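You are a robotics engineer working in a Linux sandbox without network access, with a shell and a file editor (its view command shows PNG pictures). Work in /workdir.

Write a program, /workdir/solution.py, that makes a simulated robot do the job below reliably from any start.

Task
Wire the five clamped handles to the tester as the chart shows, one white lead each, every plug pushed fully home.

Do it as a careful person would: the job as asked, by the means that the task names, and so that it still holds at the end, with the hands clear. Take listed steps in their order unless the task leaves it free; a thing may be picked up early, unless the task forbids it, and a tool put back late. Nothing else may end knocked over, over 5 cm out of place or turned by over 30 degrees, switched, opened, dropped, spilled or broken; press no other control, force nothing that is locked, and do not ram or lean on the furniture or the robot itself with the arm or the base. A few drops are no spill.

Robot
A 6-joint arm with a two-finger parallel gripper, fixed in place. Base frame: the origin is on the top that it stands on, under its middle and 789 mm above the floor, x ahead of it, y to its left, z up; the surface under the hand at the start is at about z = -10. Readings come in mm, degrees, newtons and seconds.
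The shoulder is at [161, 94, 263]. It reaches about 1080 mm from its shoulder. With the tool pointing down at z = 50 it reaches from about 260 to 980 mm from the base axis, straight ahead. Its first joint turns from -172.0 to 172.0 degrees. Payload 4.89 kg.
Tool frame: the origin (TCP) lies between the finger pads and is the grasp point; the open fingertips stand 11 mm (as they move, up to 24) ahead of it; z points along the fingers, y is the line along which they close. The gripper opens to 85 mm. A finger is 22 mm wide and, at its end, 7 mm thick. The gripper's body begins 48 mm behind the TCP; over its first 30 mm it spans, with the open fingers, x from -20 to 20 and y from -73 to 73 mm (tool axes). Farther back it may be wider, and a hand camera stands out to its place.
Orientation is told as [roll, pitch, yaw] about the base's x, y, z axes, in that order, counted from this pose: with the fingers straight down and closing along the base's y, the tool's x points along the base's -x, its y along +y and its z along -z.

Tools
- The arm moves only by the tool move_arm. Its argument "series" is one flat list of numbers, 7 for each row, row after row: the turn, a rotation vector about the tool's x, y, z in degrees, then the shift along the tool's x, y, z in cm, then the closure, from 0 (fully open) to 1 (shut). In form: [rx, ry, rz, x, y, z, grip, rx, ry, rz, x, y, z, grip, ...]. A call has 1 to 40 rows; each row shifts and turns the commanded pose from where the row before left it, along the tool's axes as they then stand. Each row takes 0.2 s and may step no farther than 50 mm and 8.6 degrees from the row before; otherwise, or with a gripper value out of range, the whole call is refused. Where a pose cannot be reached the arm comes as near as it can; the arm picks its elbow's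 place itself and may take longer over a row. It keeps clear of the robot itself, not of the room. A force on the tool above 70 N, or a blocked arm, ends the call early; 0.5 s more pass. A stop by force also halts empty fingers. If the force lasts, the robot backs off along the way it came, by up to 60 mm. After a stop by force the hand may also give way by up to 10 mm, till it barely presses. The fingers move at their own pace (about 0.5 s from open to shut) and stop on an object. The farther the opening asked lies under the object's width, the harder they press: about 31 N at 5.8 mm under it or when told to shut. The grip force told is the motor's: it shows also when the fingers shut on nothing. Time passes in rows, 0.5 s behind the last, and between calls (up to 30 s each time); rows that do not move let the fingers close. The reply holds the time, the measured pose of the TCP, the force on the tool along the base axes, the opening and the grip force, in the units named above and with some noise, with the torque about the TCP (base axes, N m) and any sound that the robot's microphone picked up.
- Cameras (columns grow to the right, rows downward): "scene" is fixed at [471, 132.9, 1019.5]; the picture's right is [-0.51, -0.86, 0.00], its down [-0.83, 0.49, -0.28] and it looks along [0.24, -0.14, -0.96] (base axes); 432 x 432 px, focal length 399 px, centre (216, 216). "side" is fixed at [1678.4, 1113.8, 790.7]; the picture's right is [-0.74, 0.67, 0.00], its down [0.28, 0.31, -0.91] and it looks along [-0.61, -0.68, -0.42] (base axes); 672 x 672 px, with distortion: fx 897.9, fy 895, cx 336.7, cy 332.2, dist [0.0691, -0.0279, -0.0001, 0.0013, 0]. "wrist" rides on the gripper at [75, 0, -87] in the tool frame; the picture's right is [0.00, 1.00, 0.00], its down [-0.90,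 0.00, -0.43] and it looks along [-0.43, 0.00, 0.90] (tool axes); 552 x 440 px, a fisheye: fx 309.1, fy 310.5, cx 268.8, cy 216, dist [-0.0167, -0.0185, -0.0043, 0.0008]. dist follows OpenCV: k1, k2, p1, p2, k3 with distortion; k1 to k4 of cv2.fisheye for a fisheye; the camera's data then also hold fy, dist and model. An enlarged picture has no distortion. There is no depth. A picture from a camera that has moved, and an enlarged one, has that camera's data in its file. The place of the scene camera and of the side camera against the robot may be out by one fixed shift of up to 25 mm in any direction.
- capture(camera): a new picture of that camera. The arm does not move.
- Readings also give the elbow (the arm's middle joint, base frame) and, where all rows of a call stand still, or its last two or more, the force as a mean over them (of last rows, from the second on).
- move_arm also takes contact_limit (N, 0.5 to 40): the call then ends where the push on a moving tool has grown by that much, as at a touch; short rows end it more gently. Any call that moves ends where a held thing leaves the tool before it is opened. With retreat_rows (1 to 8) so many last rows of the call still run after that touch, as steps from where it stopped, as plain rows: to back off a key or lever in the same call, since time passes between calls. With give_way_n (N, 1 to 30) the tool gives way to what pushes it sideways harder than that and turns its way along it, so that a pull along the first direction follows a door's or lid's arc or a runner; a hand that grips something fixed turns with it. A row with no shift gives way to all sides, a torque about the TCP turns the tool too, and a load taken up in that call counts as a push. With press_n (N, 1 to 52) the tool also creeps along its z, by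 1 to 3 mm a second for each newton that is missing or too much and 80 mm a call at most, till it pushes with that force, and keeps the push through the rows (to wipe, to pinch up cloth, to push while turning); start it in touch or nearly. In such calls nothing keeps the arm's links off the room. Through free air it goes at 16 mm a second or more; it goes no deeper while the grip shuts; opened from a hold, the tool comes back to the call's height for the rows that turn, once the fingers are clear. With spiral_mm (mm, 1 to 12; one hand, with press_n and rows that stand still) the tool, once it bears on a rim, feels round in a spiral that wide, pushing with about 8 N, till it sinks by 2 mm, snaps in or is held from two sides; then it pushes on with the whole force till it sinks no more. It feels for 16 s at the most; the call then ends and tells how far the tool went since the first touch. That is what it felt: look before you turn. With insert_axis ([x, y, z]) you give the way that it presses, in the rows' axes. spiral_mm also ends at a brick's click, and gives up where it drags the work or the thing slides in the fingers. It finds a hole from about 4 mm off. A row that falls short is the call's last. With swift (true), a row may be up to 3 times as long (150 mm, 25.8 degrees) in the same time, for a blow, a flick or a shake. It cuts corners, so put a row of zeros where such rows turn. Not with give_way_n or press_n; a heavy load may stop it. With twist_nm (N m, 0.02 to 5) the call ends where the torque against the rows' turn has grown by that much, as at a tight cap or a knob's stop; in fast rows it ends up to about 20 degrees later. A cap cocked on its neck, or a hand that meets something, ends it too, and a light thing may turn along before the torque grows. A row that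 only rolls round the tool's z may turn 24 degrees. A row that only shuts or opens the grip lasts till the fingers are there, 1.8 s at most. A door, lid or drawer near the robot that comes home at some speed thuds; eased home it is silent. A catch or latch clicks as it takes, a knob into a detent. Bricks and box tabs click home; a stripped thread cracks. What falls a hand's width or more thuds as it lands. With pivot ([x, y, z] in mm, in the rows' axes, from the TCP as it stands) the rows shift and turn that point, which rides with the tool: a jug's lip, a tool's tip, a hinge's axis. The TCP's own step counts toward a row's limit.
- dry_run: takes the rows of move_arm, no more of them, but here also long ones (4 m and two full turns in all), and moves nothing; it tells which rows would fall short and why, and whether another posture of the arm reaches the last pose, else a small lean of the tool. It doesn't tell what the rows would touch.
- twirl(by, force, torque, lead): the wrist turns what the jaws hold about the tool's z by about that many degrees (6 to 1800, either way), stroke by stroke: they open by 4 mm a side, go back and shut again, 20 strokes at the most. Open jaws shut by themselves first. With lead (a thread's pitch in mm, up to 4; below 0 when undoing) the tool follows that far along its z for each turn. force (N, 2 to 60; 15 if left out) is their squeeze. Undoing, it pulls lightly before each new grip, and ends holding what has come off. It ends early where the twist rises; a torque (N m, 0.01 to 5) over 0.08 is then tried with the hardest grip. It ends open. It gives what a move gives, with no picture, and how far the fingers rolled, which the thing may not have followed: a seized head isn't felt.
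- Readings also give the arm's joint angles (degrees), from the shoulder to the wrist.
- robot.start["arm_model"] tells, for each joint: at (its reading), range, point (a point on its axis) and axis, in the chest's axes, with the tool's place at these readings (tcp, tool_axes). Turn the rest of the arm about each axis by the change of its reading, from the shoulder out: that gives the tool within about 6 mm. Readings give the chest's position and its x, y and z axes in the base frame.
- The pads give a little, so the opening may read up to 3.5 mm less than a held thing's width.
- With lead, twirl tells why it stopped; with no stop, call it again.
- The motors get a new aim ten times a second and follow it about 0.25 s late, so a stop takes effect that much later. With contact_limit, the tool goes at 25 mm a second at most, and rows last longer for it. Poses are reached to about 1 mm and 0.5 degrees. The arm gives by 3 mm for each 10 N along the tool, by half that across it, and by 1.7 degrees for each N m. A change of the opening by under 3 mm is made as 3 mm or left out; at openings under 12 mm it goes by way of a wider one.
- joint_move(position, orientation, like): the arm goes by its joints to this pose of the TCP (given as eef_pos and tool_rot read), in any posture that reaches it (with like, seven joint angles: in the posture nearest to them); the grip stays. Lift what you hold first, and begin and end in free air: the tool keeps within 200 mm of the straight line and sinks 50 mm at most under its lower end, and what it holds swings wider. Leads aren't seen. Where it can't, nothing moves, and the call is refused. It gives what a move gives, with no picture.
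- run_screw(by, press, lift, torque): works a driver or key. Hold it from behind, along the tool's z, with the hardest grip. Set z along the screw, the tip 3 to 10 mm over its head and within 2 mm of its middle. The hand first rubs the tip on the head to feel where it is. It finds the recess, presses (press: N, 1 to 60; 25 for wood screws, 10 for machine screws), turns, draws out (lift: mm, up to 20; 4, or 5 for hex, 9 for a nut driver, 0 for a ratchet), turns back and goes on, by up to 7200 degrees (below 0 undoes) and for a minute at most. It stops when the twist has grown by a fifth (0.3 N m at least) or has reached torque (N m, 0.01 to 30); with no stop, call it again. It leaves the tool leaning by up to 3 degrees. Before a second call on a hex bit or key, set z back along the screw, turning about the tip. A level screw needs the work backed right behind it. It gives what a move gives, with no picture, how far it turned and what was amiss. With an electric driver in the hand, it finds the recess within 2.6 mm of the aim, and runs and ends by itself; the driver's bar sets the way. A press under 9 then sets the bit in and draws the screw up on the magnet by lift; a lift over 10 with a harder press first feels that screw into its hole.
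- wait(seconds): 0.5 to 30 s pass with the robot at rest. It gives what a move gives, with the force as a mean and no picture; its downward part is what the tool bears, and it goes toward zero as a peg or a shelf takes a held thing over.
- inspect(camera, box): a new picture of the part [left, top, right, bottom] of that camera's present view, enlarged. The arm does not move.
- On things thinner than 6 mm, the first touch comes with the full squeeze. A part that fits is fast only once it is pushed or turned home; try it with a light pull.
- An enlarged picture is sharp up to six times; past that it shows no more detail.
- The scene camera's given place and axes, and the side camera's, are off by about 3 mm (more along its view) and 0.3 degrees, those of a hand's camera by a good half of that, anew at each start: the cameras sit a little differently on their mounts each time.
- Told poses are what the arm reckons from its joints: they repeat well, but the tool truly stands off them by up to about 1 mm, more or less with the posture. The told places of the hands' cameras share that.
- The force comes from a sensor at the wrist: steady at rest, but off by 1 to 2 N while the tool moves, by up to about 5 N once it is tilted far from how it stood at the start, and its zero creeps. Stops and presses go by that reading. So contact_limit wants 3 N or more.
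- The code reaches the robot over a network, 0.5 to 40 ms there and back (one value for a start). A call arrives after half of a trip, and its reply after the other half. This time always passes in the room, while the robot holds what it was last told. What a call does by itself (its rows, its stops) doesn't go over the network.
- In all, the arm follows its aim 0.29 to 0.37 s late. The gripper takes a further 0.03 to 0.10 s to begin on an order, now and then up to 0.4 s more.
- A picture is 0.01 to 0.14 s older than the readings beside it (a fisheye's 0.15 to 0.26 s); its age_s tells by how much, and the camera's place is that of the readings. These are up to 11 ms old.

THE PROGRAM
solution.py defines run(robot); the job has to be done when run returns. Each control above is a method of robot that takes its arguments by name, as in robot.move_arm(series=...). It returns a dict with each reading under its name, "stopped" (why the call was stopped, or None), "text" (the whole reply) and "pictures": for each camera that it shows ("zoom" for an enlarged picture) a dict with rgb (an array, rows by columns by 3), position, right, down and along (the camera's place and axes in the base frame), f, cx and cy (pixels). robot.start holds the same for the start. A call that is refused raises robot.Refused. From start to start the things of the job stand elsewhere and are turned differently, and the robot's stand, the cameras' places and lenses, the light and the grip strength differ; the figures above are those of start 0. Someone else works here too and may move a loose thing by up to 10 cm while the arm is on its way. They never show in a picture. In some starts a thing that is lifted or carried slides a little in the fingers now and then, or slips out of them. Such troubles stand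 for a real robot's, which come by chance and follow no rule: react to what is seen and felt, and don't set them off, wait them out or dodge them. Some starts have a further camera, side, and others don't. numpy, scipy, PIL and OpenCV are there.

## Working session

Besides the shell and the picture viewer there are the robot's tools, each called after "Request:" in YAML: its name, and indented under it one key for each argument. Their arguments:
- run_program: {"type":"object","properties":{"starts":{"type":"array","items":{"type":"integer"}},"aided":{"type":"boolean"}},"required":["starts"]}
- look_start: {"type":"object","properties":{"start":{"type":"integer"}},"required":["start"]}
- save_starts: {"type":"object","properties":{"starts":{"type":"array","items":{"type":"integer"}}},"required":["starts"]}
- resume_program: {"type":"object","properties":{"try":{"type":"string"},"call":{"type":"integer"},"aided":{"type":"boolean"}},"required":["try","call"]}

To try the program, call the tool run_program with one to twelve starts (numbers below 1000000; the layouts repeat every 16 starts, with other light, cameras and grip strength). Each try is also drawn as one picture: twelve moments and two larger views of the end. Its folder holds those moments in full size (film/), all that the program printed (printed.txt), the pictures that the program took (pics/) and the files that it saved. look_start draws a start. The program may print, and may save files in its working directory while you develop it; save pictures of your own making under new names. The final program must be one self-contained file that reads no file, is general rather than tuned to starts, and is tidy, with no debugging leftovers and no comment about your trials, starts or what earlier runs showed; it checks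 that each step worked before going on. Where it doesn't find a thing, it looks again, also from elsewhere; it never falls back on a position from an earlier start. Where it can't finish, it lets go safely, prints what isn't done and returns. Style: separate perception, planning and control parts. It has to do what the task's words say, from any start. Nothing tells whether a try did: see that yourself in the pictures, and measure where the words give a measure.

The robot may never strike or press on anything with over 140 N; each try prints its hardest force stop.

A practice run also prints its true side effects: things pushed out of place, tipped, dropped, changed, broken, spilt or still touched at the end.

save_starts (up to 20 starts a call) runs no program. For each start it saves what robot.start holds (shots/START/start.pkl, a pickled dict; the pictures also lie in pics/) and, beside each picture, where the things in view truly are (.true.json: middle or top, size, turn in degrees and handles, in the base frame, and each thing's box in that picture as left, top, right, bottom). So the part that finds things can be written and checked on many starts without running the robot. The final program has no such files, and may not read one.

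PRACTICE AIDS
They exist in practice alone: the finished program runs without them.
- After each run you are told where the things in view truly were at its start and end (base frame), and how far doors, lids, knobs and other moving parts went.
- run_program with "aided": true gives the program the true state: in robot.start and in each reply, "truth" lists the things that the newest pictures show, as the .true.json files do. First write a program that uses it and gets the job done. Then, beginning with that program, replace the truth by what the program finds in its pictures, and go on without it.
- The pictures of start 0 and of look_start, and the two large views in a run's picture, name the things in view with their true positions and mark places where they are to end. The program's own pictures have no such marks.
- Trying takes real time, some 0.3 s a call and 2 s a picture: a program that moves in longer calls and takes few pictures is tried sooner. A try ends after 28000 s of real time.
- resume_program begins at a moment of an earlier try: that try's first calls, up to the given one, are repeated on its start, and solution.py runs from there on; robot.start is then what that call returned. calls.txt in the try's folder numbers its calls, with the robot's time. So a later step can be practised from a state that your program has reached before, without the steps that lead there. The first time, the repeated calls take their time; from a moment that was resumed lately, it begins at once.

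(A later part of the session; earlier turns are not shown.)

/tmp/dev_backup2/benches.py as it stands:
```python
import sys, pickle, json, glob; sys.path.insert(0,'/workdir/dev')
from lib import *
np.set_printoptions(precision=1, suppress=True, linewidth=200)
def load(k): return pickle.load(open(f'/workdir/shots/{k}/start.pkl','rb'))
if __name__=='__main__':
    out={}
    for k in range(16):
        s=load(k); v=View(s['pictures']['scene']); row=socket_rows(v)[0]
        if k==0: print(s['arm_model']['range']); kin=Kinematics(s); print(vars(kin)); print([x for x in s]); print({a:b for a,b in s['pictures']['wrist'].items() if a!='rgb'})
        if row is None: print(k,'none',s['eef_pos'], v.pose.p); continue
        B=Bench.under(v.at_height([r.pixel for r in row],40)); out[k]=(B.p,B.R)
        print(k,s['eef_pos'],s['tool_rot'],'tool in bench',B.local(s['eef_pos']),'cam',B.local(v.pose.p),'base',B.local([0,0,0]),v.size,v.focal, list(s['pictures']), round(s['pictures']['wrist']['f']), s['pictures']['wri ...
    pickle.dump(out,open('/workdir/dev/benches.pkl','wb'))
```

```bash
cd /workdir && cat dev/p5_plan.py dev/p5b_grasp.py
```

```text
class Workspace:
    """Knows what the arm must keep clear of, and finds ways through it."""

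    def __init__(self, kinematics, bench):
        self.kinematics, self.bench = kinematics, bench
        self.fixtures = bench.fixtures()
        self.plugs = []
        self.cords = np.zeros((0, 3))

    def distance(self, points):
        """How far points are from the fixed things."""
        return np.min([box.distance(points) for box in self.fixtures + self.plugs], axis=0)

    def add_lead(self, port, handle):
        """Notes a wired lead: its plugs, and the likely arch of its cord."""
        self.plugs += [Box(Pose(socket, self.bench.R), (-4, -4, 0), (4, 4, 35))
                       for socket in (port, handle)]
        share = np.linspace(0, 1, 9)[:, None]
        arch = np.linspace(port, handle, 9) + (30 + 320 * share * (1 - share)) * UP
        self.cords = np.vstack([self.cords, arch])

    def cord_space(self):
        if not len(self.cords):
            return []
        cords = self.bench.local(self.cords)
        return [Box(self.bench, cords.min(0) - 30, cords.max(0) + 30)]

    def room(self, poses, opening):
        """For each pose: the room to spare from fixed things, from the robot itself and from
        the joints' ends (under 0: not allowed), and the room from plugged-in cords."""
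        places, axes = np.array([q.p for q in poses]), np.array([q.R for q in poses])
        joints, wrist, forearm, trunk = self.kinematics.solve(places, axes)
        low, high = self.kinematics.limits.T
        play = np.minimum(joints - np.maximum(low + 4, [-180, -90, 16, -90, 20, -180]),
                          np.minimum(high - 4, [180, 120, 153, 240, 158, 180]) - joints)
        hand = np.tile(hand_balls(opening), (len(poses), 1, 1))
        hand[..., :3] = places[:, None] + hand[..., :3] @ axes.transpose(0, 2, 1)
        arm = np.concatenate([wrist, forearm, trunk[:, :9]], axis=1)

        def apart(a, b):
            return (norm(a[:, :, None, :3] - b[:, None, :, :3])
                    - a[:, :, None, 3] - b[:, None, :, 3]).min((1, 2))

        fixed = np.min([3 * play.min(1), apart(hand, forearm[:, 2:]) - 4,
                        apart(hand, trunk) - 15, apart(wrist[:, :5], trunk) - 25,
                        (self.distance(hand[..., :3]) - 1.15 * hand[..., 3]).min(1),
                        (self.distance(arm[..., :3]) - arm[..., 3]).min(1) - 8], axis=0)
        if not len(self.cords):
            return fixed, np.full(len(poses), 500.0)
        cords = np.pad(self.cords, ((0, 0), (0, 1)))[None]
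        return fixed, apart(np.concatenate([hand, wrist, forearm[:, 2:8]], axis=1), cords)

    def sweep(self, stations, step):
        """Rows through the stations' places. The fingers' direction changes evenly between
        stations, and so does the last joint, which therefore never runs into its ends."""
        def rolls(poses):
            return self.kinematics.solve(np.array([q.p for q in poses]),
                                         np.array([q.R for q in poses]))[0][:, 5]

        rows = []
        for a, b in zip(stations, stations[1:]):
            first, last = rolls([a, b])
            count = int(max(norm(b.p - a.p) / step, norm(a.turn_to(b)) / 8)) + 1
            while True:
                shares = np.arange(1, count + 1) / count
                leg = [Pose(a.p + s * (b.p - a.p),
                            axes_from((1 - s) * a.R[:, 2] + s * b.R[:, 2], [1, 0, 0]))
                       for s in shares]
                wanted = first + shares * (last - first)
                leg = [Pose(q.p, q.R @ turn(UP, miss)) for q, miss in zip(leg, wanted - rolls(leg))]
                widest = max(norm(q.turn_to(r)) for q, r in zip([a] + leg, leg))
                if widest < 8.4 or count > 150:
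                    break
                count = int(count * widest / 8.2) + 1
            rows += leg
        return rows

    def way(self, start, goal, opening, step=45.0):
        """A clear way as rows: straight if it can be, else by a rise. None if there is none."""
        ends = self.room([start, goal], opening)
        if ends[0][1] < 0:
            return None
        best, least = None, np.inf
        heights = [None] + [self.bench.p[2] + z for z in (120, 200, 290, 350, 420)]
        for height, aside in itertools.product(heights, (0, 1, 2)):
            stations = [start, goal]
            if height is not None:
                stations[1:1] = [self.within_reach(q.shifted(UP * (height - q.p[2])), opening)
                                 for q in (start, goal) if q.p[2] < height - 5]
            if aside:
                at = 1 + (height is not None and start.p[2] < height - 5)
                leg = self.sweep(stations[at - 1:at + 1], 45.0)
                middle = leg[len(leg) // 2]
                place = self.bench.local(middle.p)
                place[:2] = np.clip(place[0], -170, 120), (place[1], 130)[aside - 1]
                stations.insert(at, Pose(self.bench.world(place), axes_from(-UP, middle.R[:, 0])))
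            length = sum(norm(a.p - b.p) for a, b in zip(stations, stations[1:]))
            if length >= least:
                continue
            rows = self.sweep(stations, 20.0)
            fixed, cords = self.room(rows, opening)
            if fixed.min() < min(0, ends[0].min() - 1):
                continue
            away = np.array([[norm(q.p - end.p) for end in (start, goal)] for q in rows])
            tight = np.minimum((ends[0] + 0.2 * away).min(1), 18) - fixed
            brush = np.minimum((ends[1] + 0.2 * away).min(1), 35) - cords
            cost = length + 40 * max(tight.max(), 0) + 25 * max(brush.max(), 0)
            if cost < least:
                best, least = stations, cost
        return best and self.sweep(best, step)

    def within_reach(self, pose, opening):
        """The pose, drawn in towards the robot as far as the arm's length demands."""
        inward = -unit(level(pose.p))
        poses = [pose.shifted(inward * by) for by in range(0, 200, 10)]
        joints = self.kinematics.solve(np.array([q.p for q in poses]),
                                       np.array([q.R for q in poses]))[0]
        return poses[int(np.argmax(joints[:, 2] > 22))]

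    def viewpoints(self, points, distance, opening, start, used=()):
        """Tool poses that show the points from above, the best first: those that hide few of
        them, need little turning from the start and differ from the used poses."""
        target = points.mean(0)
        sight = turn([0, 1, 0], -CLEAR_SIGHT)[:, 2]
        poses, costs = [], []
        for tilt, side in [(0, 0), *itertools.product((12, 24, 36), range(0, 360, 45))]:
            lean = turn(self.bench.R @ heading(side), tilt)
            for yaw in range(0, 360, 30):
                axes = lean @ turn(UP, yaw) @ self.bench.R @ TOOL_DOWN @ turn([0, 1, 0], CLEAR_SIGHT)
                poses.append(pose_with(CAMERA_MOUNT.p + distance * sight, target, axes))
                costs.append((tilt / 12) ** 2)
        fixed, cords = self.room(poses, opening)
        screens, ranked = self.fixtures + self.cord_space(), []
        for pose, cost, spare in zip(poses, costs, np.minimum(fixed, cords - 15)):
            if spare < 12:
                continue
            camera = pose.carrying(CAMERA_MOUNT)
            local = camera.local(points)
            hidden = np.any([box.hides(camera.p, points)
                             for box in screens + hand_screens(pose, opening)], axis=0)
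            hidden |= np.any(np.abs(local[:, :2]) > local[:, 2:] * [1.0, 0.72], axis=1)
            alike = sum(max(0, 1 - norm(camera.p - old.world(CAMERA_MOUNT.p)) / (0.4 * distance))
                        for old in used)
            ranked.append((cost + 60 * hidden.mean() + 20 * alike + norm(start.turn_to(pose)) / 60,
                           len(ranked), pose))
        return [pose for *_, pose in sorted(ranked)]


# ---- grasps and routes ---------------------------------------------------------------

OPENING = 26.0
WIDE_OPENING = 44.0     # a plug that turns as it is let go cannot wedge in this
SLANT = 45.0            # a plug is plugged in with the fingers at this angle to its pin
LANE = 110.0            # leads are laid out along this line in front of the tester
HOVER = 12.0            # a pin is brought this close over its socket before it is aimed
HANGING = 430.0         # held this high, a lead hangs free
# Where across the lane, and under which headings, a lead's first and second plug are put down.
HEAD_BERTHS = [(LANE + out, angle) for angle in (-55, -75, -40) for out in (-8, 2, 12)]
TAIL_BERTHS = [(LANE + out, angle) for angle in (-140, -120, -160) for out in (7, 15, -3)]
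NEAR_HALF = ((-480, -115), (25, FRONT))
FAR_HALF = ((-25, -150), (434, FRONT))


def spread(bench, area, count=9):
    """A grid of points over an area of the top."""
    xs, ys = np.linspace(*area, count).T
    return bench.world([(x, y, PLUG_WIDTH / 2) for x in xs for y in ys])


def open_ground(bench, area):
    """Points of an area where leads can lie."""
    points = spread(bench, area, 12)
    x, y, _ = bench.local(points).T
    return points[(np.abs(x) > 175) | (y > 60)]


def fingers_at(pitch, lean=0.0, opening=OPENING):
    """The tool's pose, in the frame of a lying plug, with the fingers round its body and their
    lowest corner on the top. They point ahead by pitch and sideways by lean."""
    axes = turn([1, 0, 0], lean) @ turn([0, 1, 0], -pitch) @ np.diag([1.0, -1.0, -1.0])
    corners = np.array([(x, y * (opening / 2 + 7), FINGER_TIP) for x in (-11, 11) for y in (-1, 1)])
    grip = np.array([-11 * np.clip(pitch / SLANT, -1, 1), 0.0, FINGER_TIP])
    tool = pose_with(grip, [-6.5 * pitch / SLANT, 0.0, 0.0], axes)
    return tool.shifted(-UP * (tool.world(corners)[:, 2].min() + PLUG_WIDTH / 2))


@dataclass
class Sighting:
    """A plug with the map that shows it, and the other plugs on that map."""
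    top: TopMap
    plug: Plug
    others: list

    @classmethod
    def all_on(cls, top):
        plugs = top.plugs()
        return [cls(top, plug, [other for other in plugs if other is not plug]) for plug in plugs]

    def recalling(self, earlier):
        """This sighting with those plugs of an earlier one added that are now out of sight."""
        hidden = [old for old in earlier.others
                  if all(norm(old.p - plug.p) > 9 for plug in [self.plug] + self.others)]
        return Sighting(self.top, self.plug, self.others + hidden)

    def beside(self, hold, width):
        """Points on the other plugs' bodies, and points on anything at all, on either side of a
        thing that runs along the hold's x."""
        ground = hold.world([(x, side * y, 0) for x in range(-24, 25, 2)
                             for y in np.arange(width / 2 + 3, 24) for side in (-1, 1)])
        covered = np.zeros(len(ground), bool)
        for plug in self.others:
            covered |= np.all(np.abs(plug.local(ground)[:, :2]) < (BODY_END + 1.5, 6.5), axis=1)
        bodies = np.vstack([ground[covered] + z * UP for z in (-2, 2, 5)])
        return bodies, np.vstack([bodies, ground[self.top.whiteness(ground) > 0.6] - UP])


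def fingers_meet(points, tool, opening, margin=0.0):
    """Whether the fingers meet the points as they close, or would if they stood lower."""
    x, y, z = tool.local(points + margin * UP).T
    return np.sum((np.abs(x) < 12) & (np.abs(y) < opening / 2 + 7.5) & (z < FINGER_TIP)) > 1


@dataclass
class Grasp:
    """A way to take a lead off the top."""
    tool: Pose
    thing: Pose                 # the plug, or the piece of cord
    width: float
    opening: float
    cost: float
    clearance: float = 1.0      # how far above the top the fingers shut
    slanted: bool = False       # whether the plug can be plugged in with it


def roomiest(space, grasps):
    """The cheapest of the grasps for which the arm has room, or None."""
    if not grasps:
        return None
    fixed, cords = space.room([grasp.tool for grasp in grasps], OPENING)
    above = space.room([grasp.tool.shifted(30 * UP) for grasp in grasps], OPENING)[0]
    for grasp, spare, cord_room in zip(grasps, np.minimum(fixed, above), cords):
        grasp.cost += np.inf if spare < 1 else max(0, 6 - spare) / 2 + max(0, 25 - cord_room) / 10
    best = min(grasps, key=lambda grasp: grasp.cost)
    return best if best.cost < np.inf else None


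def slanted_grasps(sighting):
    """Grasps of a plug's body from behind, which leave its front free."""
    plug, grasps = sighting.plug, []
    clutter = sighting.beside(plug, PLUG_WIDTH)[1]
    for opening, pitch, lean in itertools.product((OPENING, 20), range(-10, 56, 5), (0, 7, -7)):
        tool = plug.carrying(fingers_at(pitch, lean, opening))
        front = plug.resting().local(tool.world([11, 0, FINGER_TIP]))[0]
        tool, miss = tool.shifted((8 - front) * plug.R[:, 0]), abs(pitch - plug.tilt - SLANT)
        if miss < 17 and not fingers_meet(clutter, tool, opening, 4):
            cost = miss / 10 + abs(lean) / 4 + (OPENING - opening) / 6
            grasps.append(Grasp(tool, plug.resting(), PLUG_WIDTH, opening, cost, slanted=True))
    return grasps


def body_grasps(sighting):
    """Grasps of a plug's body for moving it; over a cord beside it the fingers stay higher."""
    plug, grasps = sighting.plug, []
    bodies, clutter = sighting.beside(plug, PLUG_WIDTH)
    for along, flip, (opening, risk), pitch, lean in itertools.product(
            (0, -8, 8), (0, 180), ((OPENING, 0), (20, 0.5), (17, 3)),
            (0, 15, -15, 30, -30, 45), (0, 7, -7, 14, -14, 21, -21)):
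        hold = Pose(plug.world([along, 0, 0]), plug.R @ turn(UP, flip))
        tool = hold.carrying(fingers_at(pitch, lean, opening))
        if not fingers_meet(bodies, tool, opening):
            cluttered = fingers_meet(clutter, tool, opening)
            cost = (abs(along) / 7 + flip / 90 + risk + (pitch / 25) ** 2 + (lean / 9) ** 2
                    + abs(lean) * max(opening - 20, 0) / 84 + 2 * cluttered)
            grasps.append(Grasp(tool, plug.resting(), PLUG_WIDTH, opening, cost,
                                1 + CORD_WIDTH * (cluttered and abs(lean) < 14)))
    return grasps


def cord_grasps(sighting):
    """Grasps of a plug's cord: the closer behind it and the more upright, the better."""
    cord, grasps = sighting.plug.cord, []
    for i in range(3, min(len(cord) - 2, 60), 2):
        piece = Pose(cord[i], axes_from(UP, cord[i - 2] - cord[i + 2]))
        clutter = sighting.beside(piece, CORD_WIDTH)[1]
        for flip, (opening, risk), pitch in itertools.product(
                (0, 180), ((18, 5), (13, 7)), (0, 8, -8)):
            tool = Pose(piece.p, piece.R @ turn(UP, flip)).carrying(fingers_at(pitch, 0, opening))
            if not fingers_meet(clutter, tool, opening, 3):
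                cost = i / 4 + flip / 90 + risk + abs(pitch) / 2
                grasps.append(Grasp(tool, piece, CORD_WIDTH, opening, cost, 0.3))
    return grasps


def skew_grasps(sighting):
    """Grasps that turn a plug as they close; they reach farther than the others."""
    plug, grasps = sighting.plug, []
    bodies = sighting.beside(plug, PLUG_WIDTH)[0]
    for skew, flip, pitch, lean in itertools.product(
            (18, -18, 35, -35), (0, 180), (30, -30, 45), (0, 7, -7, 14, -14, 21, -21)):
        opening = 20 + abs(skew) / 4
        stance = fingers_at(pitch, lean, opening).shifted([6 * np.sign(pitch), 0, 0])
        tool = Pose(plug.p, plug.R @ turn(UP, skew + flip)).carrying(stance)
        if abs(skew) + abs(lean) < 50 and not fingers_meet(bodies, tool, opening):
            grasps.append(Grasp(tool, plug.resting(), PLUG_WIDTH, opening,
                                8 + abs(skew) / 6 + flip / 90 + (lean / 9) ** 2))
    return grasps


def best_grasp(space, sighting):
    """The best grasp for which there is room, or None."""
    kinds = slanted_grasps, body_grasps, cord_grasps, skew_grasps
    return next(filter(None, (roomiest(space, kind(sighting)) for kind in kinds)), None)


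def next_lead(space, sightings, tried):
    """The sighting to fetch next, or None. Leads in the lane come first, then those nearer to
    the robot; the plug should be easy to grasp, and not at a place that was tried in vain."""
    best, least = None, np.inf
    for sighting in sightings:
        grasp, plug = best_grasp(space, sighting), sighting.plug
        if grasp:
            ends = space.bench.local([end.p for end in (plug, plug.partner) if end])
            in_lane = np.abs(ends[:, 0]).min() < 150
            cost = ((-700 if in_lane else space.bench.local(plug.cord)[:, 0].mean()) / 8
                    + grasp.cost + 2 * (not grasp.slanted) + norm(ends[0, :2] - [0, LANE]) / 100
                    + 6 * sum(norm(plug.p - place) < 15 for place in tried) ** 2)
            if cost < least:
                best, least = sighting, cost
    return best


class Routes:
    """Plans where a held plug goes. Stations are (x, y, z, heading, dip) of the plug in bench
    coordinates; at a dip of 90 the pin points down and the hand is on the heading's side."""

    def __init__(self, space, held):
        self.space, self.bench, self.held = space, space.bench, held
        self.droop = 90 - angle_between(held.R[:, 0], UP)       # the dip under an upright hand

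    def tool(self, x, y, z, angle, dip=0.0):
        plug = Pose(np.array([x, y, z], float), turn(UP, angle) @ turn([0, 1, 0], dip))
        return self.bench.carrying(plug).carrying(self.held.inverse())

    def best(self, start, options, step=30.0):
        """The rows of the roomiest of several lists of tool poses, the earlier preferred."""
        best, most = None, -np.inf
        for rank, stations in enumerate(options):
            if self.space.room(stations, PLUG_WIDTH)[0].min() < 0:
                continue
            rows = self.space.sweep([start] + stations, step)
            fixed, cords = self.space.room(rows, PLUG_WIDTH)
            merit = (np.minimum(fixed, 20).mean() + min(fixed.min(), 8)
                     + np.minimum(cords, 30).mean() / 2 - rank / 4)
            if fixed.min() >= 0 and merit > most:
                best, most = rows, merit
        return best

    def aloft(self, start):
        """Draws a lead out and up until it hangs over the lane."""
        x = np.clip(self.bench.local(start.p)[0], -240, 210)
        outward = np.cross(level(start.p), UP)
        upright = axes_from(-UP, start.R[:, 0])
        return self.best(start, [
            [Pose(self.bench.world([x, LANE + 5, 150]), upright),
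             Pose(self.bench.world([x, LANE - 15, HANGING + 20]), turn(outward, lean) @ upright)]
            for lean in (0, 15, 30, 45)])

    def lay_tail(self, start, x, y, side):
        """Sets the tail of a hanging lead down at this place and draws it along the lane, with
        the pin towards the front edge (side 1) or the tester (side -1). The plug is turned that
        way while the lead still hangs, so that the cord is not twisted."""
        sag = 0.9 * max(self.droop, -25)

        def stations(angle):
            u, v, _ = [x, y, 0] + 55 * heading(angle)
            end = LANE + 3 + 22 * side
            return [self.tool(*station, self.droop) for station in (
                (u, v, HANGING, angle), (u, v, 350 - sag, angle),
                (x + 130, (v + end) / 2, 295 - sag, angle), (x + 230, end, 190 - sag / 2, 70 * side))]

        return self.best(start, [stations(side * angle) for angle in (40, 55, 70)])

    def to_lane(self, start, x, berths):
        """Takes a plug over a place in the lane where there is room to set it down, as level as
        can be."""
        for dip, ahead in itertools.product((0, self.droop / 2, self.droop), (0, 25, 50, -25)):
            rows = self.best(start, [[self.tool(x + ahead, y, z, angle, dip) for z in (30, 20, 7)]
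                                     for y, angle in berths])
            if rows:
                return rows[:-1]
        return None

    def to_port(self, start, port):
        """Comes to the port along the row, so that the cord trails clear of it."""
        x, y, z = self.bench.local(port) + (PIN_END + HOVER) * UP
        return self.best(start, [
            [self.tool(x - 45, 70, 190, angle, self.droop), self.tool(x - 45, 5, 140, angle, 80),
             self.tool(x - 30, y, z + 5, angle, 90), self.tool(x, y, z, angle, 90)]
            for angle in (80, 90, 70, 100)])

    def to_handle(self, start, port, handle):
        """Up in front of the wired leads, over them, and to the handle from behind."""
        x, y, z = self.bench.local(handle) + (PIN_END + HOVER) * UP
        origin = self.bench.local(port)[0]
        options = []
        for angle, height in itertools.product((-90, -80, -100, -70, -60), (290, 320)):
            back_x, back_y, _ = [x, y, 0] + 20 * heading(angle)
            options.append([self.tool(origin - 60, 80, 200, -100),
                            self.tool((origin + x) / 2, -10, 330, angle, 45),
                            self.tool(back_x, back_y, height, angle, 90),
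                            self.tool(back_x, back_y, z + 5, angle, 90),
                            self.tool(x, y, z, angle, 90)])
        return self.best(start, options)


def way_out(tool, held):
    """Rows that take the open fingers off a seated plug and out from under its cord."""
    outward = unit(level(tool.carrying(held).R[:, 2]))
    return [tool.shifted(by * outward + 0.5 * by * UP) for by in (8, 20, 40, 65)]


def other_leads(plug, plugs):
    """The plugs that do not belong to this one's lead, as far as that can be told."""
    others = [other for other in plugs if other not in (plug, plug.partner)]
    ends = [other for other in others if not other.partner and other.cord_length()
            + norm(other.cord[-1] - plug.cord[-1]) + plug.cord_length() < 440]
    return [other for other in others if plug.partner or ends != [other]]


def lane_places(bench, port, plugs):
    """Where along the lane the tail and the head of a port's lead go, clear of other leads."""
    clutter = np.vstack([np.zeros((0, 3))] + [[plug.p, *plug.cord] for plug in plugs])
    x, y, _ = bench.local(clutter).T
    x = x[(y > 55) & (np.abs(x) > 165)]
    low, high = max(x[x < 0], default=-400.0), min(x[x >= 0], default=250.0)
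    head = min(max(bench.local(port)[0] + 70, low + 350), high - 50, 150)
    return float(np.clip(max(head - 290, low + 70), -340, -100)), float(max(head, -60))
```

```bash
cd /workdir && cat dev/p6_ctl.py dev/p4_kin.py dev/dbg.py; cat /tmp/g2.py
```

```text
# ======================================================================================
# Control
# ======================================================================================

FULL_OPENING = 85.0
HARDEST_PUSH = 50.0
HARDEST_TUG = 10.0      # a carried lead that holds back with this force is caught
LINK_TOUCH = "a link of the arm touched something"
# The steps of plugging in: the force, and the angle by which the plug is rocked.
PUSHES = [(32, 0)] * 11 + [(force, rock) for force in (32, 41, HARDEST_PUSH)
                           for rock in (0, 0, 3, 6, 9, 5, 0, -3, -6, -9, -5, 0)]


class Setback(Exception):
    """A step did not work as planned."""


class Arm:
    """Moves the tool and keeps track of the commanded pose, from which all rows count."""

    def __init__(self, robot):
        self.robot = robot
        self.seated = 0                 # how many plugs are home, by their snaps and pops
        self.note(robot.start)
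        self.aim = self.pose
        self.trail = [self.aim]         # the poses passed since the jaws last moved
        self.opening = min(self.gap, FULL_OPENING)
        self.width = PLUG_WIDTH         # of what the jaws last shut on

    def note(self, reply):
        tilt = Rotation.from_euler("xyz", reply["tool_rot"], degrees=True).as_matrix()
        self.pose = Pose(np.array(reply["eef_pos"], float), tilt @ TOOL_DOWN)
        self.force = np.array(reply["force"], float)
        self.gap = reply["finger_gap"]
        sounds = "".join(line for line in reply["text"].splitlines() if line.startswith("heard"))
        self.seated += sounds.count("snap") - sounds.count("pop")

    def follow(self, poses, still=0, **options):
        """Goes through the poses, one row each; returns why it stopped, or None."""
        poses = list(poses)
        poses += [poses[-1] if poses else self.aim] * still
        closure = 1 - self.opening / FULL_OPENING
        for first in range(0, len(poses), 40):
            series, last = [], self.aim
            for pose in poses[first:first + 40]:
                series += [*last.turn_to(pose), *(last.local(pose.p) / 10), closure]
                last = pose
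            reply = self.robot.move_arm(series=np.round(series, 5).tolist(), **options)
            self.note(reply)
            stopped = "out of reach" if "out of reach" in reply["text"] else reply["stopped"]
            passed = [self.aim] + poses[first:first + 40]
            if stopped:
                off = [norm(q.p - self.pose.p) + norm(q.turn_to(self.pose)) for q in passed]
                passed = passed[:np.argmin(off)] + [self.pose]
            self.trail += passed[:-1]
            self.aim = passed[-1]
            if stopped or "leant on" in reply["text"]:
                return stopped or LINK_TOUCH
        return None

    def travel(self, rows, still=0, **options):
        """Follows planned rows through free air, where any stop is a setback."""
        if not rows:
            raise Setback("there is no clear way for the arm")
        stopped = self.follow(rows, still, **options)
        if stopped:
            raise Setback(f"the arm was stopped: {stopped}")
        if still >= 2:
            self.aim = self.pose

    def carry(self, rows, still=0, **options):
        self.travel(rows, still, **options)
        if not self.holds():
            raise Setback("the lead slipped in the fingers")

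    def go(self, space, goal):
        self.travel(space.way(self.aim, goal, self.opening or self.gap), still=2)

    def line(self, goal, step=40.0):
        return between(self.aim, goal, step, 8.0)

    def shift(self, by, step=40.0, **options):
        self.travel(self.line(self.aim.shifted(by), step), **options)

    def settle(self, goal, tolerance=0.5):
        """Goes to a pose nearby and takes out what the joints' friction leaves over."""
        for _ in range(3):
            self.travel(self.line(goal, 15.0), still=2)
            if norm(self.pose.p - goal.p) < tolerance:
                return

    def feel(self, by, force=4.0):
        """Creeps on until it touches something; returns whether it did."""
        stopped = self.follow(self.line(self.aim.shifted(by), 1.5), contact_limit=force)
        if stopped == LINK_TOUCH:
            raise Setback(stopped)
        return stopped is not None

    def give(self, force):
        """How far the arm yields to a force."""
        along = self.pose.R[:, 2]
        return 0.15 * (force + along * (along @ force))

    def probe(self, axis, rest):
        """Feels for a hole along an axis of the tool; rest is the force's reading in free air.
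        Returns whether it was caught by one."""
        caught = self.follow([], still=2, press_n=9, spiral_mm=6, insert_axis=axis.tolist())
        if not caught:
            self.aim = self.pose.shifted(-self.give(self.force - rest))
        return bool(caught)

    def bear(self, aim, way, rest, limit):
        """Takes one step from this aim towards bearing along the way with the limit, and with no
        force sideways. Returns the load."""
        force = self.force - rest
        wanted = min(max(-force @ way, 6) + 11, limit)
        self.follow(between(self.aim, aim.shifted(self.give(force + wanted * way)), 2, 2), still=1)
        return (rest - self.force) @ way

    def relax(self):
        self.follow(self.line(self.pose, 5), still=1)

    def set_jaws(self, opening):
        self.opening = opening
        self.follow([], still=1)
        self.trail = [self.aim]

    def way_back(self):
        """Rows that retrace the trail to just above where the jaws closed."""
        rows = [self.aim]
        start = next((i for i, q in enumerate(self.trail) if norm(q.p - self.trail[0].p) > 8), 0)
        for pose in reversed(self.trail[start:]):
            if norm(pose.p - rows[-1].p) + norm(pose.turn_to(rows[-1])) > 4:
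                rows += between(rows[-1], pose, 45.0, 8.5)
        return rows

    def shut_on(self, width):
        opening, self.width = self.opening, width
        self.set_jaws(0)
        if not self.holds():
            self.set_jaws(opening)
            raise Setback("the fingers did not close on the lead alone")

    def holds(self):
        """Whether the jaws are shut on a thing of the right width, be it across its corners."""
        return self.opening == 0 and self.width - 3 < self.gap < 1.45 * self.width


class HandCamera:
    """Takes enlarged pictures with the camera on the hand."""

    def __init__(self, robot, arm):
        self.robot, self.arm = robot, arm
        self.lens = View(robot.start["pictures"]["wrist"])
        self.correction = ORIGIN

    def view_of(self, points):
        pixels = self.lens.pixels_of(self.arm.pose.carrying(CAMERA_MOUNT).local(points))
        pixels = np.clip(pixels, 0, self.lens.size)
        half = np.clip(np.ptp(pixels, axis=0) / 2 + 4, 46, self.lens.size / 2)
        middle = np.clip((pixels.min(0) + pixels.max(0)) / 2, half, self.lens.size - half)
        box = [int(edge) for edge in (*(middle - half), *(middle + half))]
        return View(self.robot.inspect(camera="wrist", box=box)["pictures"]["zoom"], self.correction)

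    def close_up(self, plug, ahead=26):
        return self.view_of(plug.world([(x, y, 0) for x in (-16, ahead) for y in (-12, 12)]))

    def shows_home(self, port, plug):
        return gap_over_port(self.close_up(plug), port, plug) < 1.5

    def map_of(self, space, area, cell=1.0):
        (left, back), (right, front) = area
        edges = np.linspace(left, right, int(np.ceil((right - left) / 260)) + 1)
        views = [self.view_of(spread(space.bench, ((a, back), (b, front))))
                 for a, b in zip(edges, edges[1:])]
        screens = (space.fixtures + space.bench.wired_places()
                   + hand_screens(self.arm.pose, self.arm.gap))
        return TopMap(views, space.bench, area, cell, screens)

    def sight_near(self, space, place, within):
        """Looks closely at the plug that should lie at a place."""
        middle = space.bench.local(place)[:2]
        top = self.map_of(space, (middle - 45 - within, middle + 45 + within), 0.4)
        sighting = min(Sighting.all_on(top), key=lambda s: norm(s.plug.p - place), default=None)
        if sighting is None or norm(sighting.plug.p - place) > within:
            raise Setback("a plug does not lie where it was expected")
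        sighting.plug.note_tilt(nose_up(self.close_up(sighting.plug), sighting.plug), top.eye)
        return sighting


# ======================================================================================
# Planning
# ======================================================================================

FINGER_TIP = 23.5
CAMERA_MOUNT = Pose(np.array([75.0, 0.0, -87.0]), axes_from([-0.4294, 0, 0.9031], [0, 1, 0]))
CLEAR_SIGHT = 7.0       # the middle of the camera's free view leans so far towards the fingers


def hand_balls(opening):
    """Balls (x, y, z, radius; tool axes) that cover the hand, but for the fingers' ends."""
    half = opening / 2
    back = np.interp(opening, [25, 55, 85], [0, 3, 12])
    pairs = [(x, half + 6, z - back, 8) for x in (-5, 5) for z in (4, -8)]
    pairs += [(0, half + 8, -26 - back, 16), (0, half + 22, -34 - back, 14),
              (0, half / 2 + 38, -53 - back, 15), (0, half / 4 + 52, -73 - back, 15)]
    middle = [(0, 0, -76, 28), (0, 0, -102, 40), (0, 0, -130, 42), (0, 0, -160, 42),
              (0, 0, -190, 44), (-40, 0, -106, 25), (82, 0, -103, 20), (55, 0, -120, 14)]
    return np.array(pairs + [(x, -y, z, r) for x, y, z, r in pairs] + middle, float)


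def hand_screens(tool, opening):
    """Boxes round what the hand's camera sees of the hand itself."""
    half = opening / 2
    parts = [((-12, half, -20), (12, half + 8, FINGER_TIP)),
             ((-20, half, -80), (20, half + 20, -12)), ((-20, half, -80), (20, 73, -30)),
             ((-20, 0, -80), (20, half, -48))]
    return [Box(tool, low, high) for low, high in parts] + [
        Box(tool, (low[0], -high[1], low[2]), (high[0], -low[1], high[2])) for low, high in parts]


def looking(eye, target, down):
    """The tool's pose that aims its camera from the eye at the target."""
    along = unit(target - eye)
    return Pose(eye, axes_from(along, np.cross(down, along))).carrying(CAMERA_MOUNT.inverse())


class Kinematics:
    """The arm's geometry, in the elbow-up posture that it starts in."""

    def __init__(self, reading):
        model = reading["arm_model"]
        point, axis = np.array(model["point"]), np.array(model["axis"])
        self.root = point[0] + reading["chest position"]
        sides = (point - point[0]) @ axis[1]
        flat = point - np.outer(sides, axis[1])
        self.upper_side, self.fore_side, self.wrist_side = sides[[1, 3, 6]]
        self.upper, self.fore = norm(flat[3] - flat[1]), norm(flat[4] - flat[3])
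        self.neck = abs((point[6] - point[5]) @ axis[5])
        self.hand = abs((model["tcp"] - point[5]) @ axis[6])
        self.limits = np.delete(np.array(model["range"]), 2, axis=0)

    def solve(self, places, axes):
        """For many tool poses: the joint angles, and balls round the wrist, round the forearm,
        and round the upper arm and its foot."""
        x_tool, y_tool, z_tool = axes.transpose(2, 0, 1)
        wrist = places - self.hand * z_tool
        x, y, _ = (wrist - self.root).T
        swing = np.arctan2(y, x) - np.arcsin(np.minimum(self.wrist_side / np.hypot(x, y), 1))
        out = np.column_stack([np.cos(swing), np.sin(swing), 0 * swing])
        left = np.column_stack([-np.sin(swing), np.cos(swing), 0 * swing])
        pitch = np.arctan2(-(z_tool * out).sum(1), -z_tool[:, 2])
        neck = out * np.cos(pitch)[:, None] - np.outer(np.sin(pitch), UP)
        corner = wrist - self.neck * neck
        far, high = ((corner - self.root) * out).sum(1), corner[:, 2] - self.root[2]
        bend = np.arccos(np.clip((far ** 2 + high ** 2 - self.upper ** 2 - self.fore ** 2)
                                 / (2 * self.upper * self.fore), -1, 1))
        lift = np.arctan2(far, high) - np.arctan2(self.fore * np.sin(bend),
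                                                  self.upper + self.fore * np.cos(bend))
        joints = np.degrees(np.column_stack([
            swing, lift, bend, lift + bend - pitch,
            np.arccos(np.clip((z_tool * left).sum(1), -1, 1)),
            np.arctan2((y_tool * neck).sum(1), -(x_tool * neck).sum(1))]))
        elbow = self.root + self.upper * (out * np.sin(lift)[:, None] + np.outer(np.cos(lift), UP))
        fore_end = corner - (self.wrist_side - self.fore_side) * left
        shoulder = self.root + self.upper_side * left

        def chain(*links):
            return np.concatenate([
                np.pad(np.linspace(a, b, count, axis=1), ((0, 0), (0, 0), (0, 1)),
                       constant_values=radius) for a, b, count, radius in links], axis=1)

        wrist_balls = chain((wrist + 25 * z_tool, wrist - 25 * z_tool, 2, 46),
                            (wrist - 40 * neck, corner - 25 * neck, 3, 46),
                            (corner - 45 * left, fore_end - 25 * left, 4, 46))
        forearm_balls = chain((fore_end, elbow, 13, 57))
        trunk_balls = chain((shoulder, elbow + self.upper_side * left, 9, 56),
                            (self.root + 0 * left, shoulder + 15 * left, 4, 70),
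                            (self.root + 0 * left, self.root + 0 * left - 140 * UP, 3, 76))
        return joints, wrist_balls, forearm_balls, trunk_balls




# ------------------------------------------------------------------ development harness
import pickle, time, builtins, functools, sys
np.set_printoptions(precision=1, suppress=True, linewidth=200)
def print(*a):
    if str(a[0]).startswith(('Not done',)): builtins.print(*a)
    with open('log.txt', 'a') as f: builtins.print(*a, file=f)
SKIP = ('t', 'eef_pos', 'tool_rot', 'force', 'moment', 'finger_gap', 'grip_force', 'joint angles', 'elbow', 'mean force', 'stops so far', 'hardest press of base, trunk or arm so far', 'chest position', 'chest axes', "joints allow a turn about the tool's z of")
class Spy:
    me = None; job = None
    def __init__(s, r):
        s.r = r; s.start = r.start; s.Refused = r.Refused; s.n = 0; s.last = r.start; s.t0 = time.time(); s.tag = ''; s.truth = r.start.get('truth'); Spy.me = s; s.cams = {}
        pickle.dump(r.start, open('start.pkl', 'wb'))
    def __getattr__(s, name):
        f = getattr(s.r, name)
        def g(**kw):
            rep = f(**kw); s.n += 1
            if rep.get('truth') is not None: s.truth = rep['truth']
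            if name in ('inspect', 'capture'):
                pic = dict(list(rep['pictures'].values())[0]); pic['rgb'] = np.array(pic['rgb']); pic['truth'] = rep.get('truth'); pic['kw'] = kw
                pic['reading'] = {k: s.last.get(k) for k in ('eef_pos', 'tool_rot', 'finger_gap', 'joint angles', 't')}
                fr = sys._getframe(1)
                while fr.f_code.co_name in ('view_of', 'map_of', 'map_round', 'sight_near', 'close_up', 'shows_home', '<listcomp>', 'side', 'w', 'watch'): fr = fr.f_back
                s.file = 's%03d_%s_%s.pkl' % (s.n, kw['camera'], fr.f_code.co_name); pickle.dump(pic, open(s.file, 'wb'))
            elif 'eef_pos' in rep:
                with open('poses.txt', 'a') as h: h.write('%d %s %s\n' % (s.n, rep['eef_pos'], rep['tool_rot']))
                s.last = rep; B = Spy.job and Spy.job.bench or ORIGIN
                extra = [l.split('; the commanded')[0].replace('the force on the tool changed by as much as was asked', 'touch') for l in rep['text'].split('\n') if l.split(':')[0] not in SKIP]
                print('      #%d t%.1f r%.0f n%d' % (s.n, rep['t'], time.time() - s.t0, len(kw.get('series', [])) // 7), kw.get('contact_limit', ''), B.local(rep['eef_pos']), 'F', np.array(rep['force']) @ B.R, 'g', rep['finger_gap'], 'J6', rep['joint angles'][-1], *extra)
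            return rep
        return g
    def plugs(s): return [t for t in s.truth or [] if t['name'] == 'white plug']
    def side(s, P, half, cam='side'):
        if cam not in s.cams:
            try: s.cams[cam] = View(s.start['pictures'].get(cam) or s.capture(camera=cam)['pictures'][cam])
            except Exception: s.cams[cam] = None
        v = s.cams[cam]
        if v is None: return
        half = min(half * v.focal[0] / norm(v.pose.p - P), v.size.min() / 2); u, w = np.clip(v.project(P), half, v.size - half)
        return s.inspect(camera=cam, box=[int(u - half), int(w - half), int(u + half), int(w + half)])
def show(x):
    B = Spy.job and Spy.job.bench or ORIGIN
    if isinstance(x, Plug): return 'P(%.0f,%.0f h%.0f c%d%s)' % (*B.local(x.p)[:2], np.degrees(np.arctan2(*(x.R[:, 0] @ B.R)[1::-1])), 0 if x.cord is None else 3 * len(x.cord), '+' if x.partner else '')
    if isinstance(x, Grasp): return '%s(%.0f,%.0f h%.0f z%s w%d o%d c%d cost%.1f)' % ('SLANT' if x.slanted else 'move', *B.local(x.thing.p)[:2], np.degrees(np.arctan2(*(x.thing.R[:, 0] @ B.R)[1::-1])), x.tool.R[:, 2] @ B.R, x.width, x.opening, x.clearance, x.cost)
    if isinstance(x, Pose): return 'Pose(%s %.1f)' % (x.p, angle_between(x.R[:, 0], UP))
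    if isinstance(x, Sighting): return show(x.plug)
    if isinstance(x, (list, tuple)): return '[%d]' % len(x) if len(x) > 12 else '(' + ' '.join(show(y) for y in x) + ')'
    if isinstance(x, (float, np.floating)): return '%.2f' % x
    if isinstance(x, (np.ndarray, int, str, bool, np.bool_, np.integer, type(None))): return str(x)
    return '.'
DEPTH = [0]
def watch(owner, name, after=None, enter=False, quiet=False):
    f = owner[name] if isinstance(owner, dict) else getattr(owner, name)
    def w(*a, **k):
        pad = ' ' * DEPTH[0]
        if enter: print(pad + '>' + name, '@%d' % Spy.me.n)
        DEPTH[0] += 1; t = time.process_time()
        try: r = f(*a, **k)
        except Setback as e:
            if not hasattr(e, 'told'): e.told = 1; print(pad + '!!SETBACK', name, '@%d' % Spy.me.n, e); overview()
            raise
        finally: DEPTH[0] -= 1
        print(pad + ('><' if quiet else '<') + name, '@%d' % Spy.me.n, '' if r is None and after else show(r), (after and after(a, r)) or '', 'cpu%.1f' % (time.process_time() - t) if time.process_time() - t > 1 and not enter else '')
        return r
    if isinstance(owner, dict): owner[name] = w
    else: setattr(owner, name, w)
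def overview(*_):
    if Spy.job and PICTURES:
        Spy.me.side(Spy.job.bench.world([0, 0, 130]), 330); Spy.me.side(Spy.job.bench.world([0, 0, 80]), 330, 'scene')
def true_plug(a, r):
    plug = a[1]; pickle.dump((plug.p, plug.R, r), open(Spy.me.file + '.arg', 'wb'))
    T = Spy.me.plugs()
    if T: t = min(T, key=lambda t: norm(plug.p - t['centre'])); return 'TRUE %s tilt %s' % (plug.local(t['centre']), t.get('tilt'))
def keep(a, r):
    c = a[0].camera.correction; pickle.dump((r[1], r[2], c.p, c.R), open('rig.pkl', 'wb'))
    return '%s %s' % (r[0].bench.local(r[2])[:, 0], c.p)
PICTURES = True
for n in ('nose_up', 'plug_advance'): watch(globals(), n, true_plug)
watch(globals(), 'next_lead')
watch(globals(), 'gap_over_port', lambda a, r: pickle.dump((a[1], a[2].p, a[2].R, r), open(Spy.me.file + '.gap', 'wb')))
watch(Surveyor, 'survey', keep)
for n in ('look_over', 'find_free_end'): watch(Job, n)
for n in ('pick', 'put_down', 'find_socket', 'regrip', 'unplug', 'let_go'): watch(Hand, n, quiet=True)
watch(Hand, 'close_on', lambda a, r: show(a[1]) + ' ' + show(a[0].held))
watch(Hand, 'push_home', lambda a, r: 'seated %d tip %s' % (a[0].arm.seated, -a[0].arm.pose.carrying(a[0].held).shifted(-PIN_END * UP).local(a[1])))
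watch(Job, 'lay_out', lambda a, r: 'x%.0f side %d tail %s' % (a[1], a[2], a[0].bench.local(a[0].tail)[:2]), True)
for n in ('wire', 'connect_port', 'connect_handle', 'pick_loose_lead'): watch(Job, n, enter=True, quiet=True)
watch(Hand, 'plug_in', overview, True, quiet=True)
watch(Job, 'withdraw', overview)
_init = Job.__init__
def init(self, *a): Spy.job = self; _init(self, *a)
Job.__init__ = init
_run = run
def run(robot): _run(Spy(robot))
import sys; sys.path.insert(0,'/tmp')
from u1 import *
ims=[]; R=[]
def ring(view, port, plug):
    towards = unit(level(view.pose.p - port))
    upright = Pose(port, axes_from(towards, -UP))
    depth, _, distance = upright.local(view.pose.p); s=-depth/distance
    cell=0.1; xs=np.arange(-8, 9, cell); ys=np.arange(-15,15,cell)
    image = face_on(view, upright, xs, ys, 0.0).mean(-1)
    mid=image[60:-60,50:130]
    darkest, usual = np.percentile(mid, [2, 75])
    dark=image < min(0.6*darkest+0.4*usual,0.7*usual)
    lab,n=ndimage.label(dark)
    cnt=np.bincount(lab[60:-60,60:110].ravel(),minlength=2); cnt[0]=0
    m=lab==cnt.argmax()
    w=m.sum(1)*cell; r=np.flatnonzero(w>0.3)
    ims.append(np.dstack([image,image,np.where(m,255,image)]).astype(np.uint8).transpose(1,0,2)[::2,::2].copy())
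    c=(r[0]+r[-1])//2
    return s,(r[-1]-r[0])*cell, ys[c], w[c-88:c-74].mean(), w[c+74:c+88].mean(), np.percentile(w[c-35:c+35],[10,50,90])
np.set_printoptions(precision=1)
for f in sorted(glob.glob('/workdir/runs/*/*.gap')):
    d=os.path.dirname(f); B,ports,handles,c=rig_of(d); port,p,Rr,g=pickle.load(open(f,'rb'))
    v=View(pickle.load(open(f[:-4],'rb')),c); r=ring(v,port,Pose(p,Rr))
    name=f.split('/')[-2][1:3]+'_'+d[-2:]+'@'+f.split('/')[-1][1:4]
    cv2.putText(ims[-1],name,(2,82),0,0.35,(255,0,0))
    R.append('%s g%.1f s%.2f W%.1f c%.1f L%.1f R%.1f %s'%(name,g,*r))
for a,b in zip(R[::2],R[1::2]+['']): print('%-66s%s'%(a,b))
tile(ims,10)
```

```bash
cd /workdir && cat dev/data.py; cat /tmp/u1.py; cat /tmp/u6.py; ls runs | tail -30; ls runs/031_start55 | head -40
```

```text
import sys,time,os; sys.path.insert(0,'/workdir/dev')
from benches import *
def survey_of(d, fresh=False):
    f=d+'/survey2.pkl'
    if fresh or not os.path.exists(f):
        v=View(pickle.load(open(d+'/start.pkl','rb'))['pictures']['scene']); B=Bench.under(v.at_height(port_row(v),40))
        spots=[s for g in sorted(glob.glob(d+'/s*_rig.pkl')) for s in round_spots(View(pickle.load(open(g,'rb'))))]
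        pickle.dump(survey_sockets(spots,B),open(f,'wb'))
    return pickle.load(open(f,'rb'))
def tool_of(p):
    r=p['reading']; return Pose(np.array(r['eef_pos']), Rotation.from_euler('xyz',r['tool_rot'],degrees=True).as_matrix()@TOOL_DOWN)
def draw(M, plugs):
    im=cv2.cvtColor((M.white*255).astype(np.uint8),cv2.COLOR_GRAY2BGR); im[~M.seen]=(70,30,30)
    px=lambda P: np.int32(np.round(M.frame.local(P)[...,:2]/M.cell))
    for i,p in enumerate(plugs):
        c=[(0,0,255),(0,200,0),(255,100,0),(0,200,255),(255,0,255),(255,255,0)][i%6]
        cv2.polylines(im,[px(p.world([[12,6,0],[21,0,0],[12,-6,0],[-12,-6,0],[-12,6,0]]))],True,c)
        cv2.polylines(im,[px(p.cord)],False,c)
        cv2.putText(im,'%d>%s %d'%(i,plugs.index(p.partner) if p.partner else '-',3*len(p.cord)),tuple(int(a) for a in px(p.world([30,0,0]))-[20,0]),0,0.33,c)
    return im
def tile(ims,cols,out='/workdir/v/a.png'):
    H=max(i.shape[0] for i in ims); W=max(i.shape[1] for i in ims)
    ims=[np.pad(i,((0,H-i.shape[0]+2),(0,W-i.shape[1]+2),(0,0)),constant_values=90) for i in ims]
    while len(ims)%cols: ims.append(0*ims[0])
    cv2.imwrite(out,np.vstack([np.hstack(ims[i:i+cols]) for i in range(0,len(ims),cols)]))
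def rig_of(d):
    ports,handles,p,R=pickle.load(open(d+'/rig.pkl','rb')); return Bench.under(ports),ports,handles,Pose(p,R)
def pic_of(d,n): return pickle.load(open(glob.glob(d+'/s%03d_*.pkl'%n)[0],'rb'))
def map_at(d,ns,area,cell):
    B,_,_,c=rig_of(d); ps=[pic_of(d,n) for n in ns]
    return TopMap([View(p,c) for p in ps],B,area,cell,B.fixtures()+hand_screens(tool_of(ps[0]),ps[0]['reading']['finger_gap']))
def desc(B,x): return '(%s %.0f c%d%s)' % (B.local(x.p)[:2].round(1), np.degrees(np.arctan2(*(x.R[:, 0] @ B.R)[1::-1])), 3 * len(x.cord), '+' if x.partner else '')
def pose_at(d,n):
    import re
    for l in open(d+'/poses.txt'):
        v=[float(x) for x in re.findall(r'-?[\d.]+',l)]
        if v[0]==n: return Pose(np.array(v[1:4]), Rotation.from_euler('xyz',v[4:7],degrees=True).as_matrix()@TOOL_DOWN)
import sys; sys.path.insert(0,'/workdir/dev')
from data import *
np.set_printoptions(precision=0,suppress=True,linewidth=200)
def space_of(d,n):
    B,ports,handles,c=rig_of(d); W=Workspace(Kinematics(pickle.load(open(d+'/start.pkl','rb'))),B)
    for p,h in list(zip(ports,handles))[:n]: W.add_lead(p,h)
    return B,W
class Free(Sighting):
    def beside(s,*a): return np.zeros((0,3)),np.zeros((0,3))
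if __name__=='__main__':
  B,W=space_of('/workdir/runs/023_start45',4); print(B.local([0,0,0]))
  q=B.carrying(Pose(np.array([-243,74,6.]),turn(UP,125))); tool=q.carrying(fingers_at(0)); R=Routes(W,tool.inverse().carrying(q))
  for x in (-290,-270,-250,-230):
    P=[R.tool(x,y,30,a) for y,a in TAIL_BERTHS]; print(x,W.room(P,12)[0], W.kinematics.solve(np.array([P[0].p]),np.array([P[0].R]))[0], R.to_lane(tool.shifted(25*UP),x,TAIL_BERTHS) is not None)
  rows=W.sweep([tool.shifted(25*UP),R.tool(-290,117,30,-140)],30); print(W.room(rows,12)[0])
  d='/workdir/runs/023_start41'; B,W=space_of(d,4); print(B.local([0,0,0]))
  t=tool_of(pic_of(d,457)).shifted(-70*UP); print(t.R[:,2]@B.R*100, W.room([t],12))
  j,w,l=W.kinematics.solve(t.p[None],t.R[None]); print(j); print(B.local(w[0,:,:3])); print(B.local(l[0,:4,:3]))
import sys; sys.path.insert(0,'/tmp')
from u1 import *
for s,n,k in ((50,258,2),(50,437,4),(57,453,4)):
  d='/workdir/runs/031_start%d'%s; B,W=space_of(d,k); t=pose_at(d,n)
  j,w,l,_=W.kinematics.solve(t.p[None],t.R[None]); print(B.local(t.p), t.R[:,2]@B.R*100, j,W.room([t],12), B.local(l[0,0,:3]),B.local(l[0,-1,:3]))
  for b in np.vstack([w[0,-2:],l[0,:2]]):
    D=[f.distance(b[:3]) for f in W.fixtures+W.plugs]; print('  ',B.local(b[:3]),b[3],np.argmin(D),round(min(D)))
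d='/workdir/runs/031_start55'; B,W=space_of(d,4); m=np.array([379,7]); M=map_at(d,[380],(m-65,m+65),0.4); P=M.plugs(); print([desc(B,p) for p in P])
ims=[cv2.resize(draw(M,P),(450,450))]+[cv2.resize(pic_of('/workdir/runs/031_start%d'%s,n)['rgb'][...,::-1],(450,450)) for s,n in ((55,380),(55,381),(50,262),(50,441),(57,457))]
tile(ims,3)
023_start40
023_start41
023_start42
023_start43
023_start44
023_start45
023_start46
023_start47
024_start44
025_start44
026_start44
027_start48
027_start49
027_start50
027_start51
027_start52
027_start53
027_start54
027_start55
028_start55
029_start55
030_start52
031_start50
031_start51
031_start55
031_start56
031_start57
031_start58
031_start59
031_start60
calls.txt
film
film.png
log.txt
pics
poses.txt
printed.txt
rig.pkl
s003_wrist_measure_sockets.pkl
s005_wrist_measure_sockets.pkl
s007_wrist_measure_sockets.pkl
s009_wrist_measure_sockets.pkl
s011_wrist_read_chart.pkl
s013_wrist_look_over.pkl
s014_wrist_look_over.pkl
s016_wrist_look_over.pkl
s017_wrist_look_over.pkl
s019_wrist_pick.pkl
s020_wrist_pick.pkl
s020_wrist_pick.pkl.arg
s031_wrist_lay_out.pkl
s037_wrist_regrip.pkl
s038_wrist_regrip.pkl
s038_wrist_regrip.pkl.arg
s040_wrist_pick.pkl
s041_wrist_pick.pkl
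s041_wrist_pick.pkl.arg
s051_wrist_lay_out.pkl
s053_wrist_plug_in.pkl
s053_wrist_plug_in.pkl.arg
s066_side_overview.pkl
s067_scene_overview.pkl
s068_wrist_wire.pkl
s068_wrist_wire.pkl.gap
s070_wrist_look_over.pkl
s071_wrist_look_over.pkl
s073_wrist_pick.pkl
s074_wrist_pick.pkl
s074_wrist_pick.pkl.arg
s082_wrist_plug_in.pkl
```

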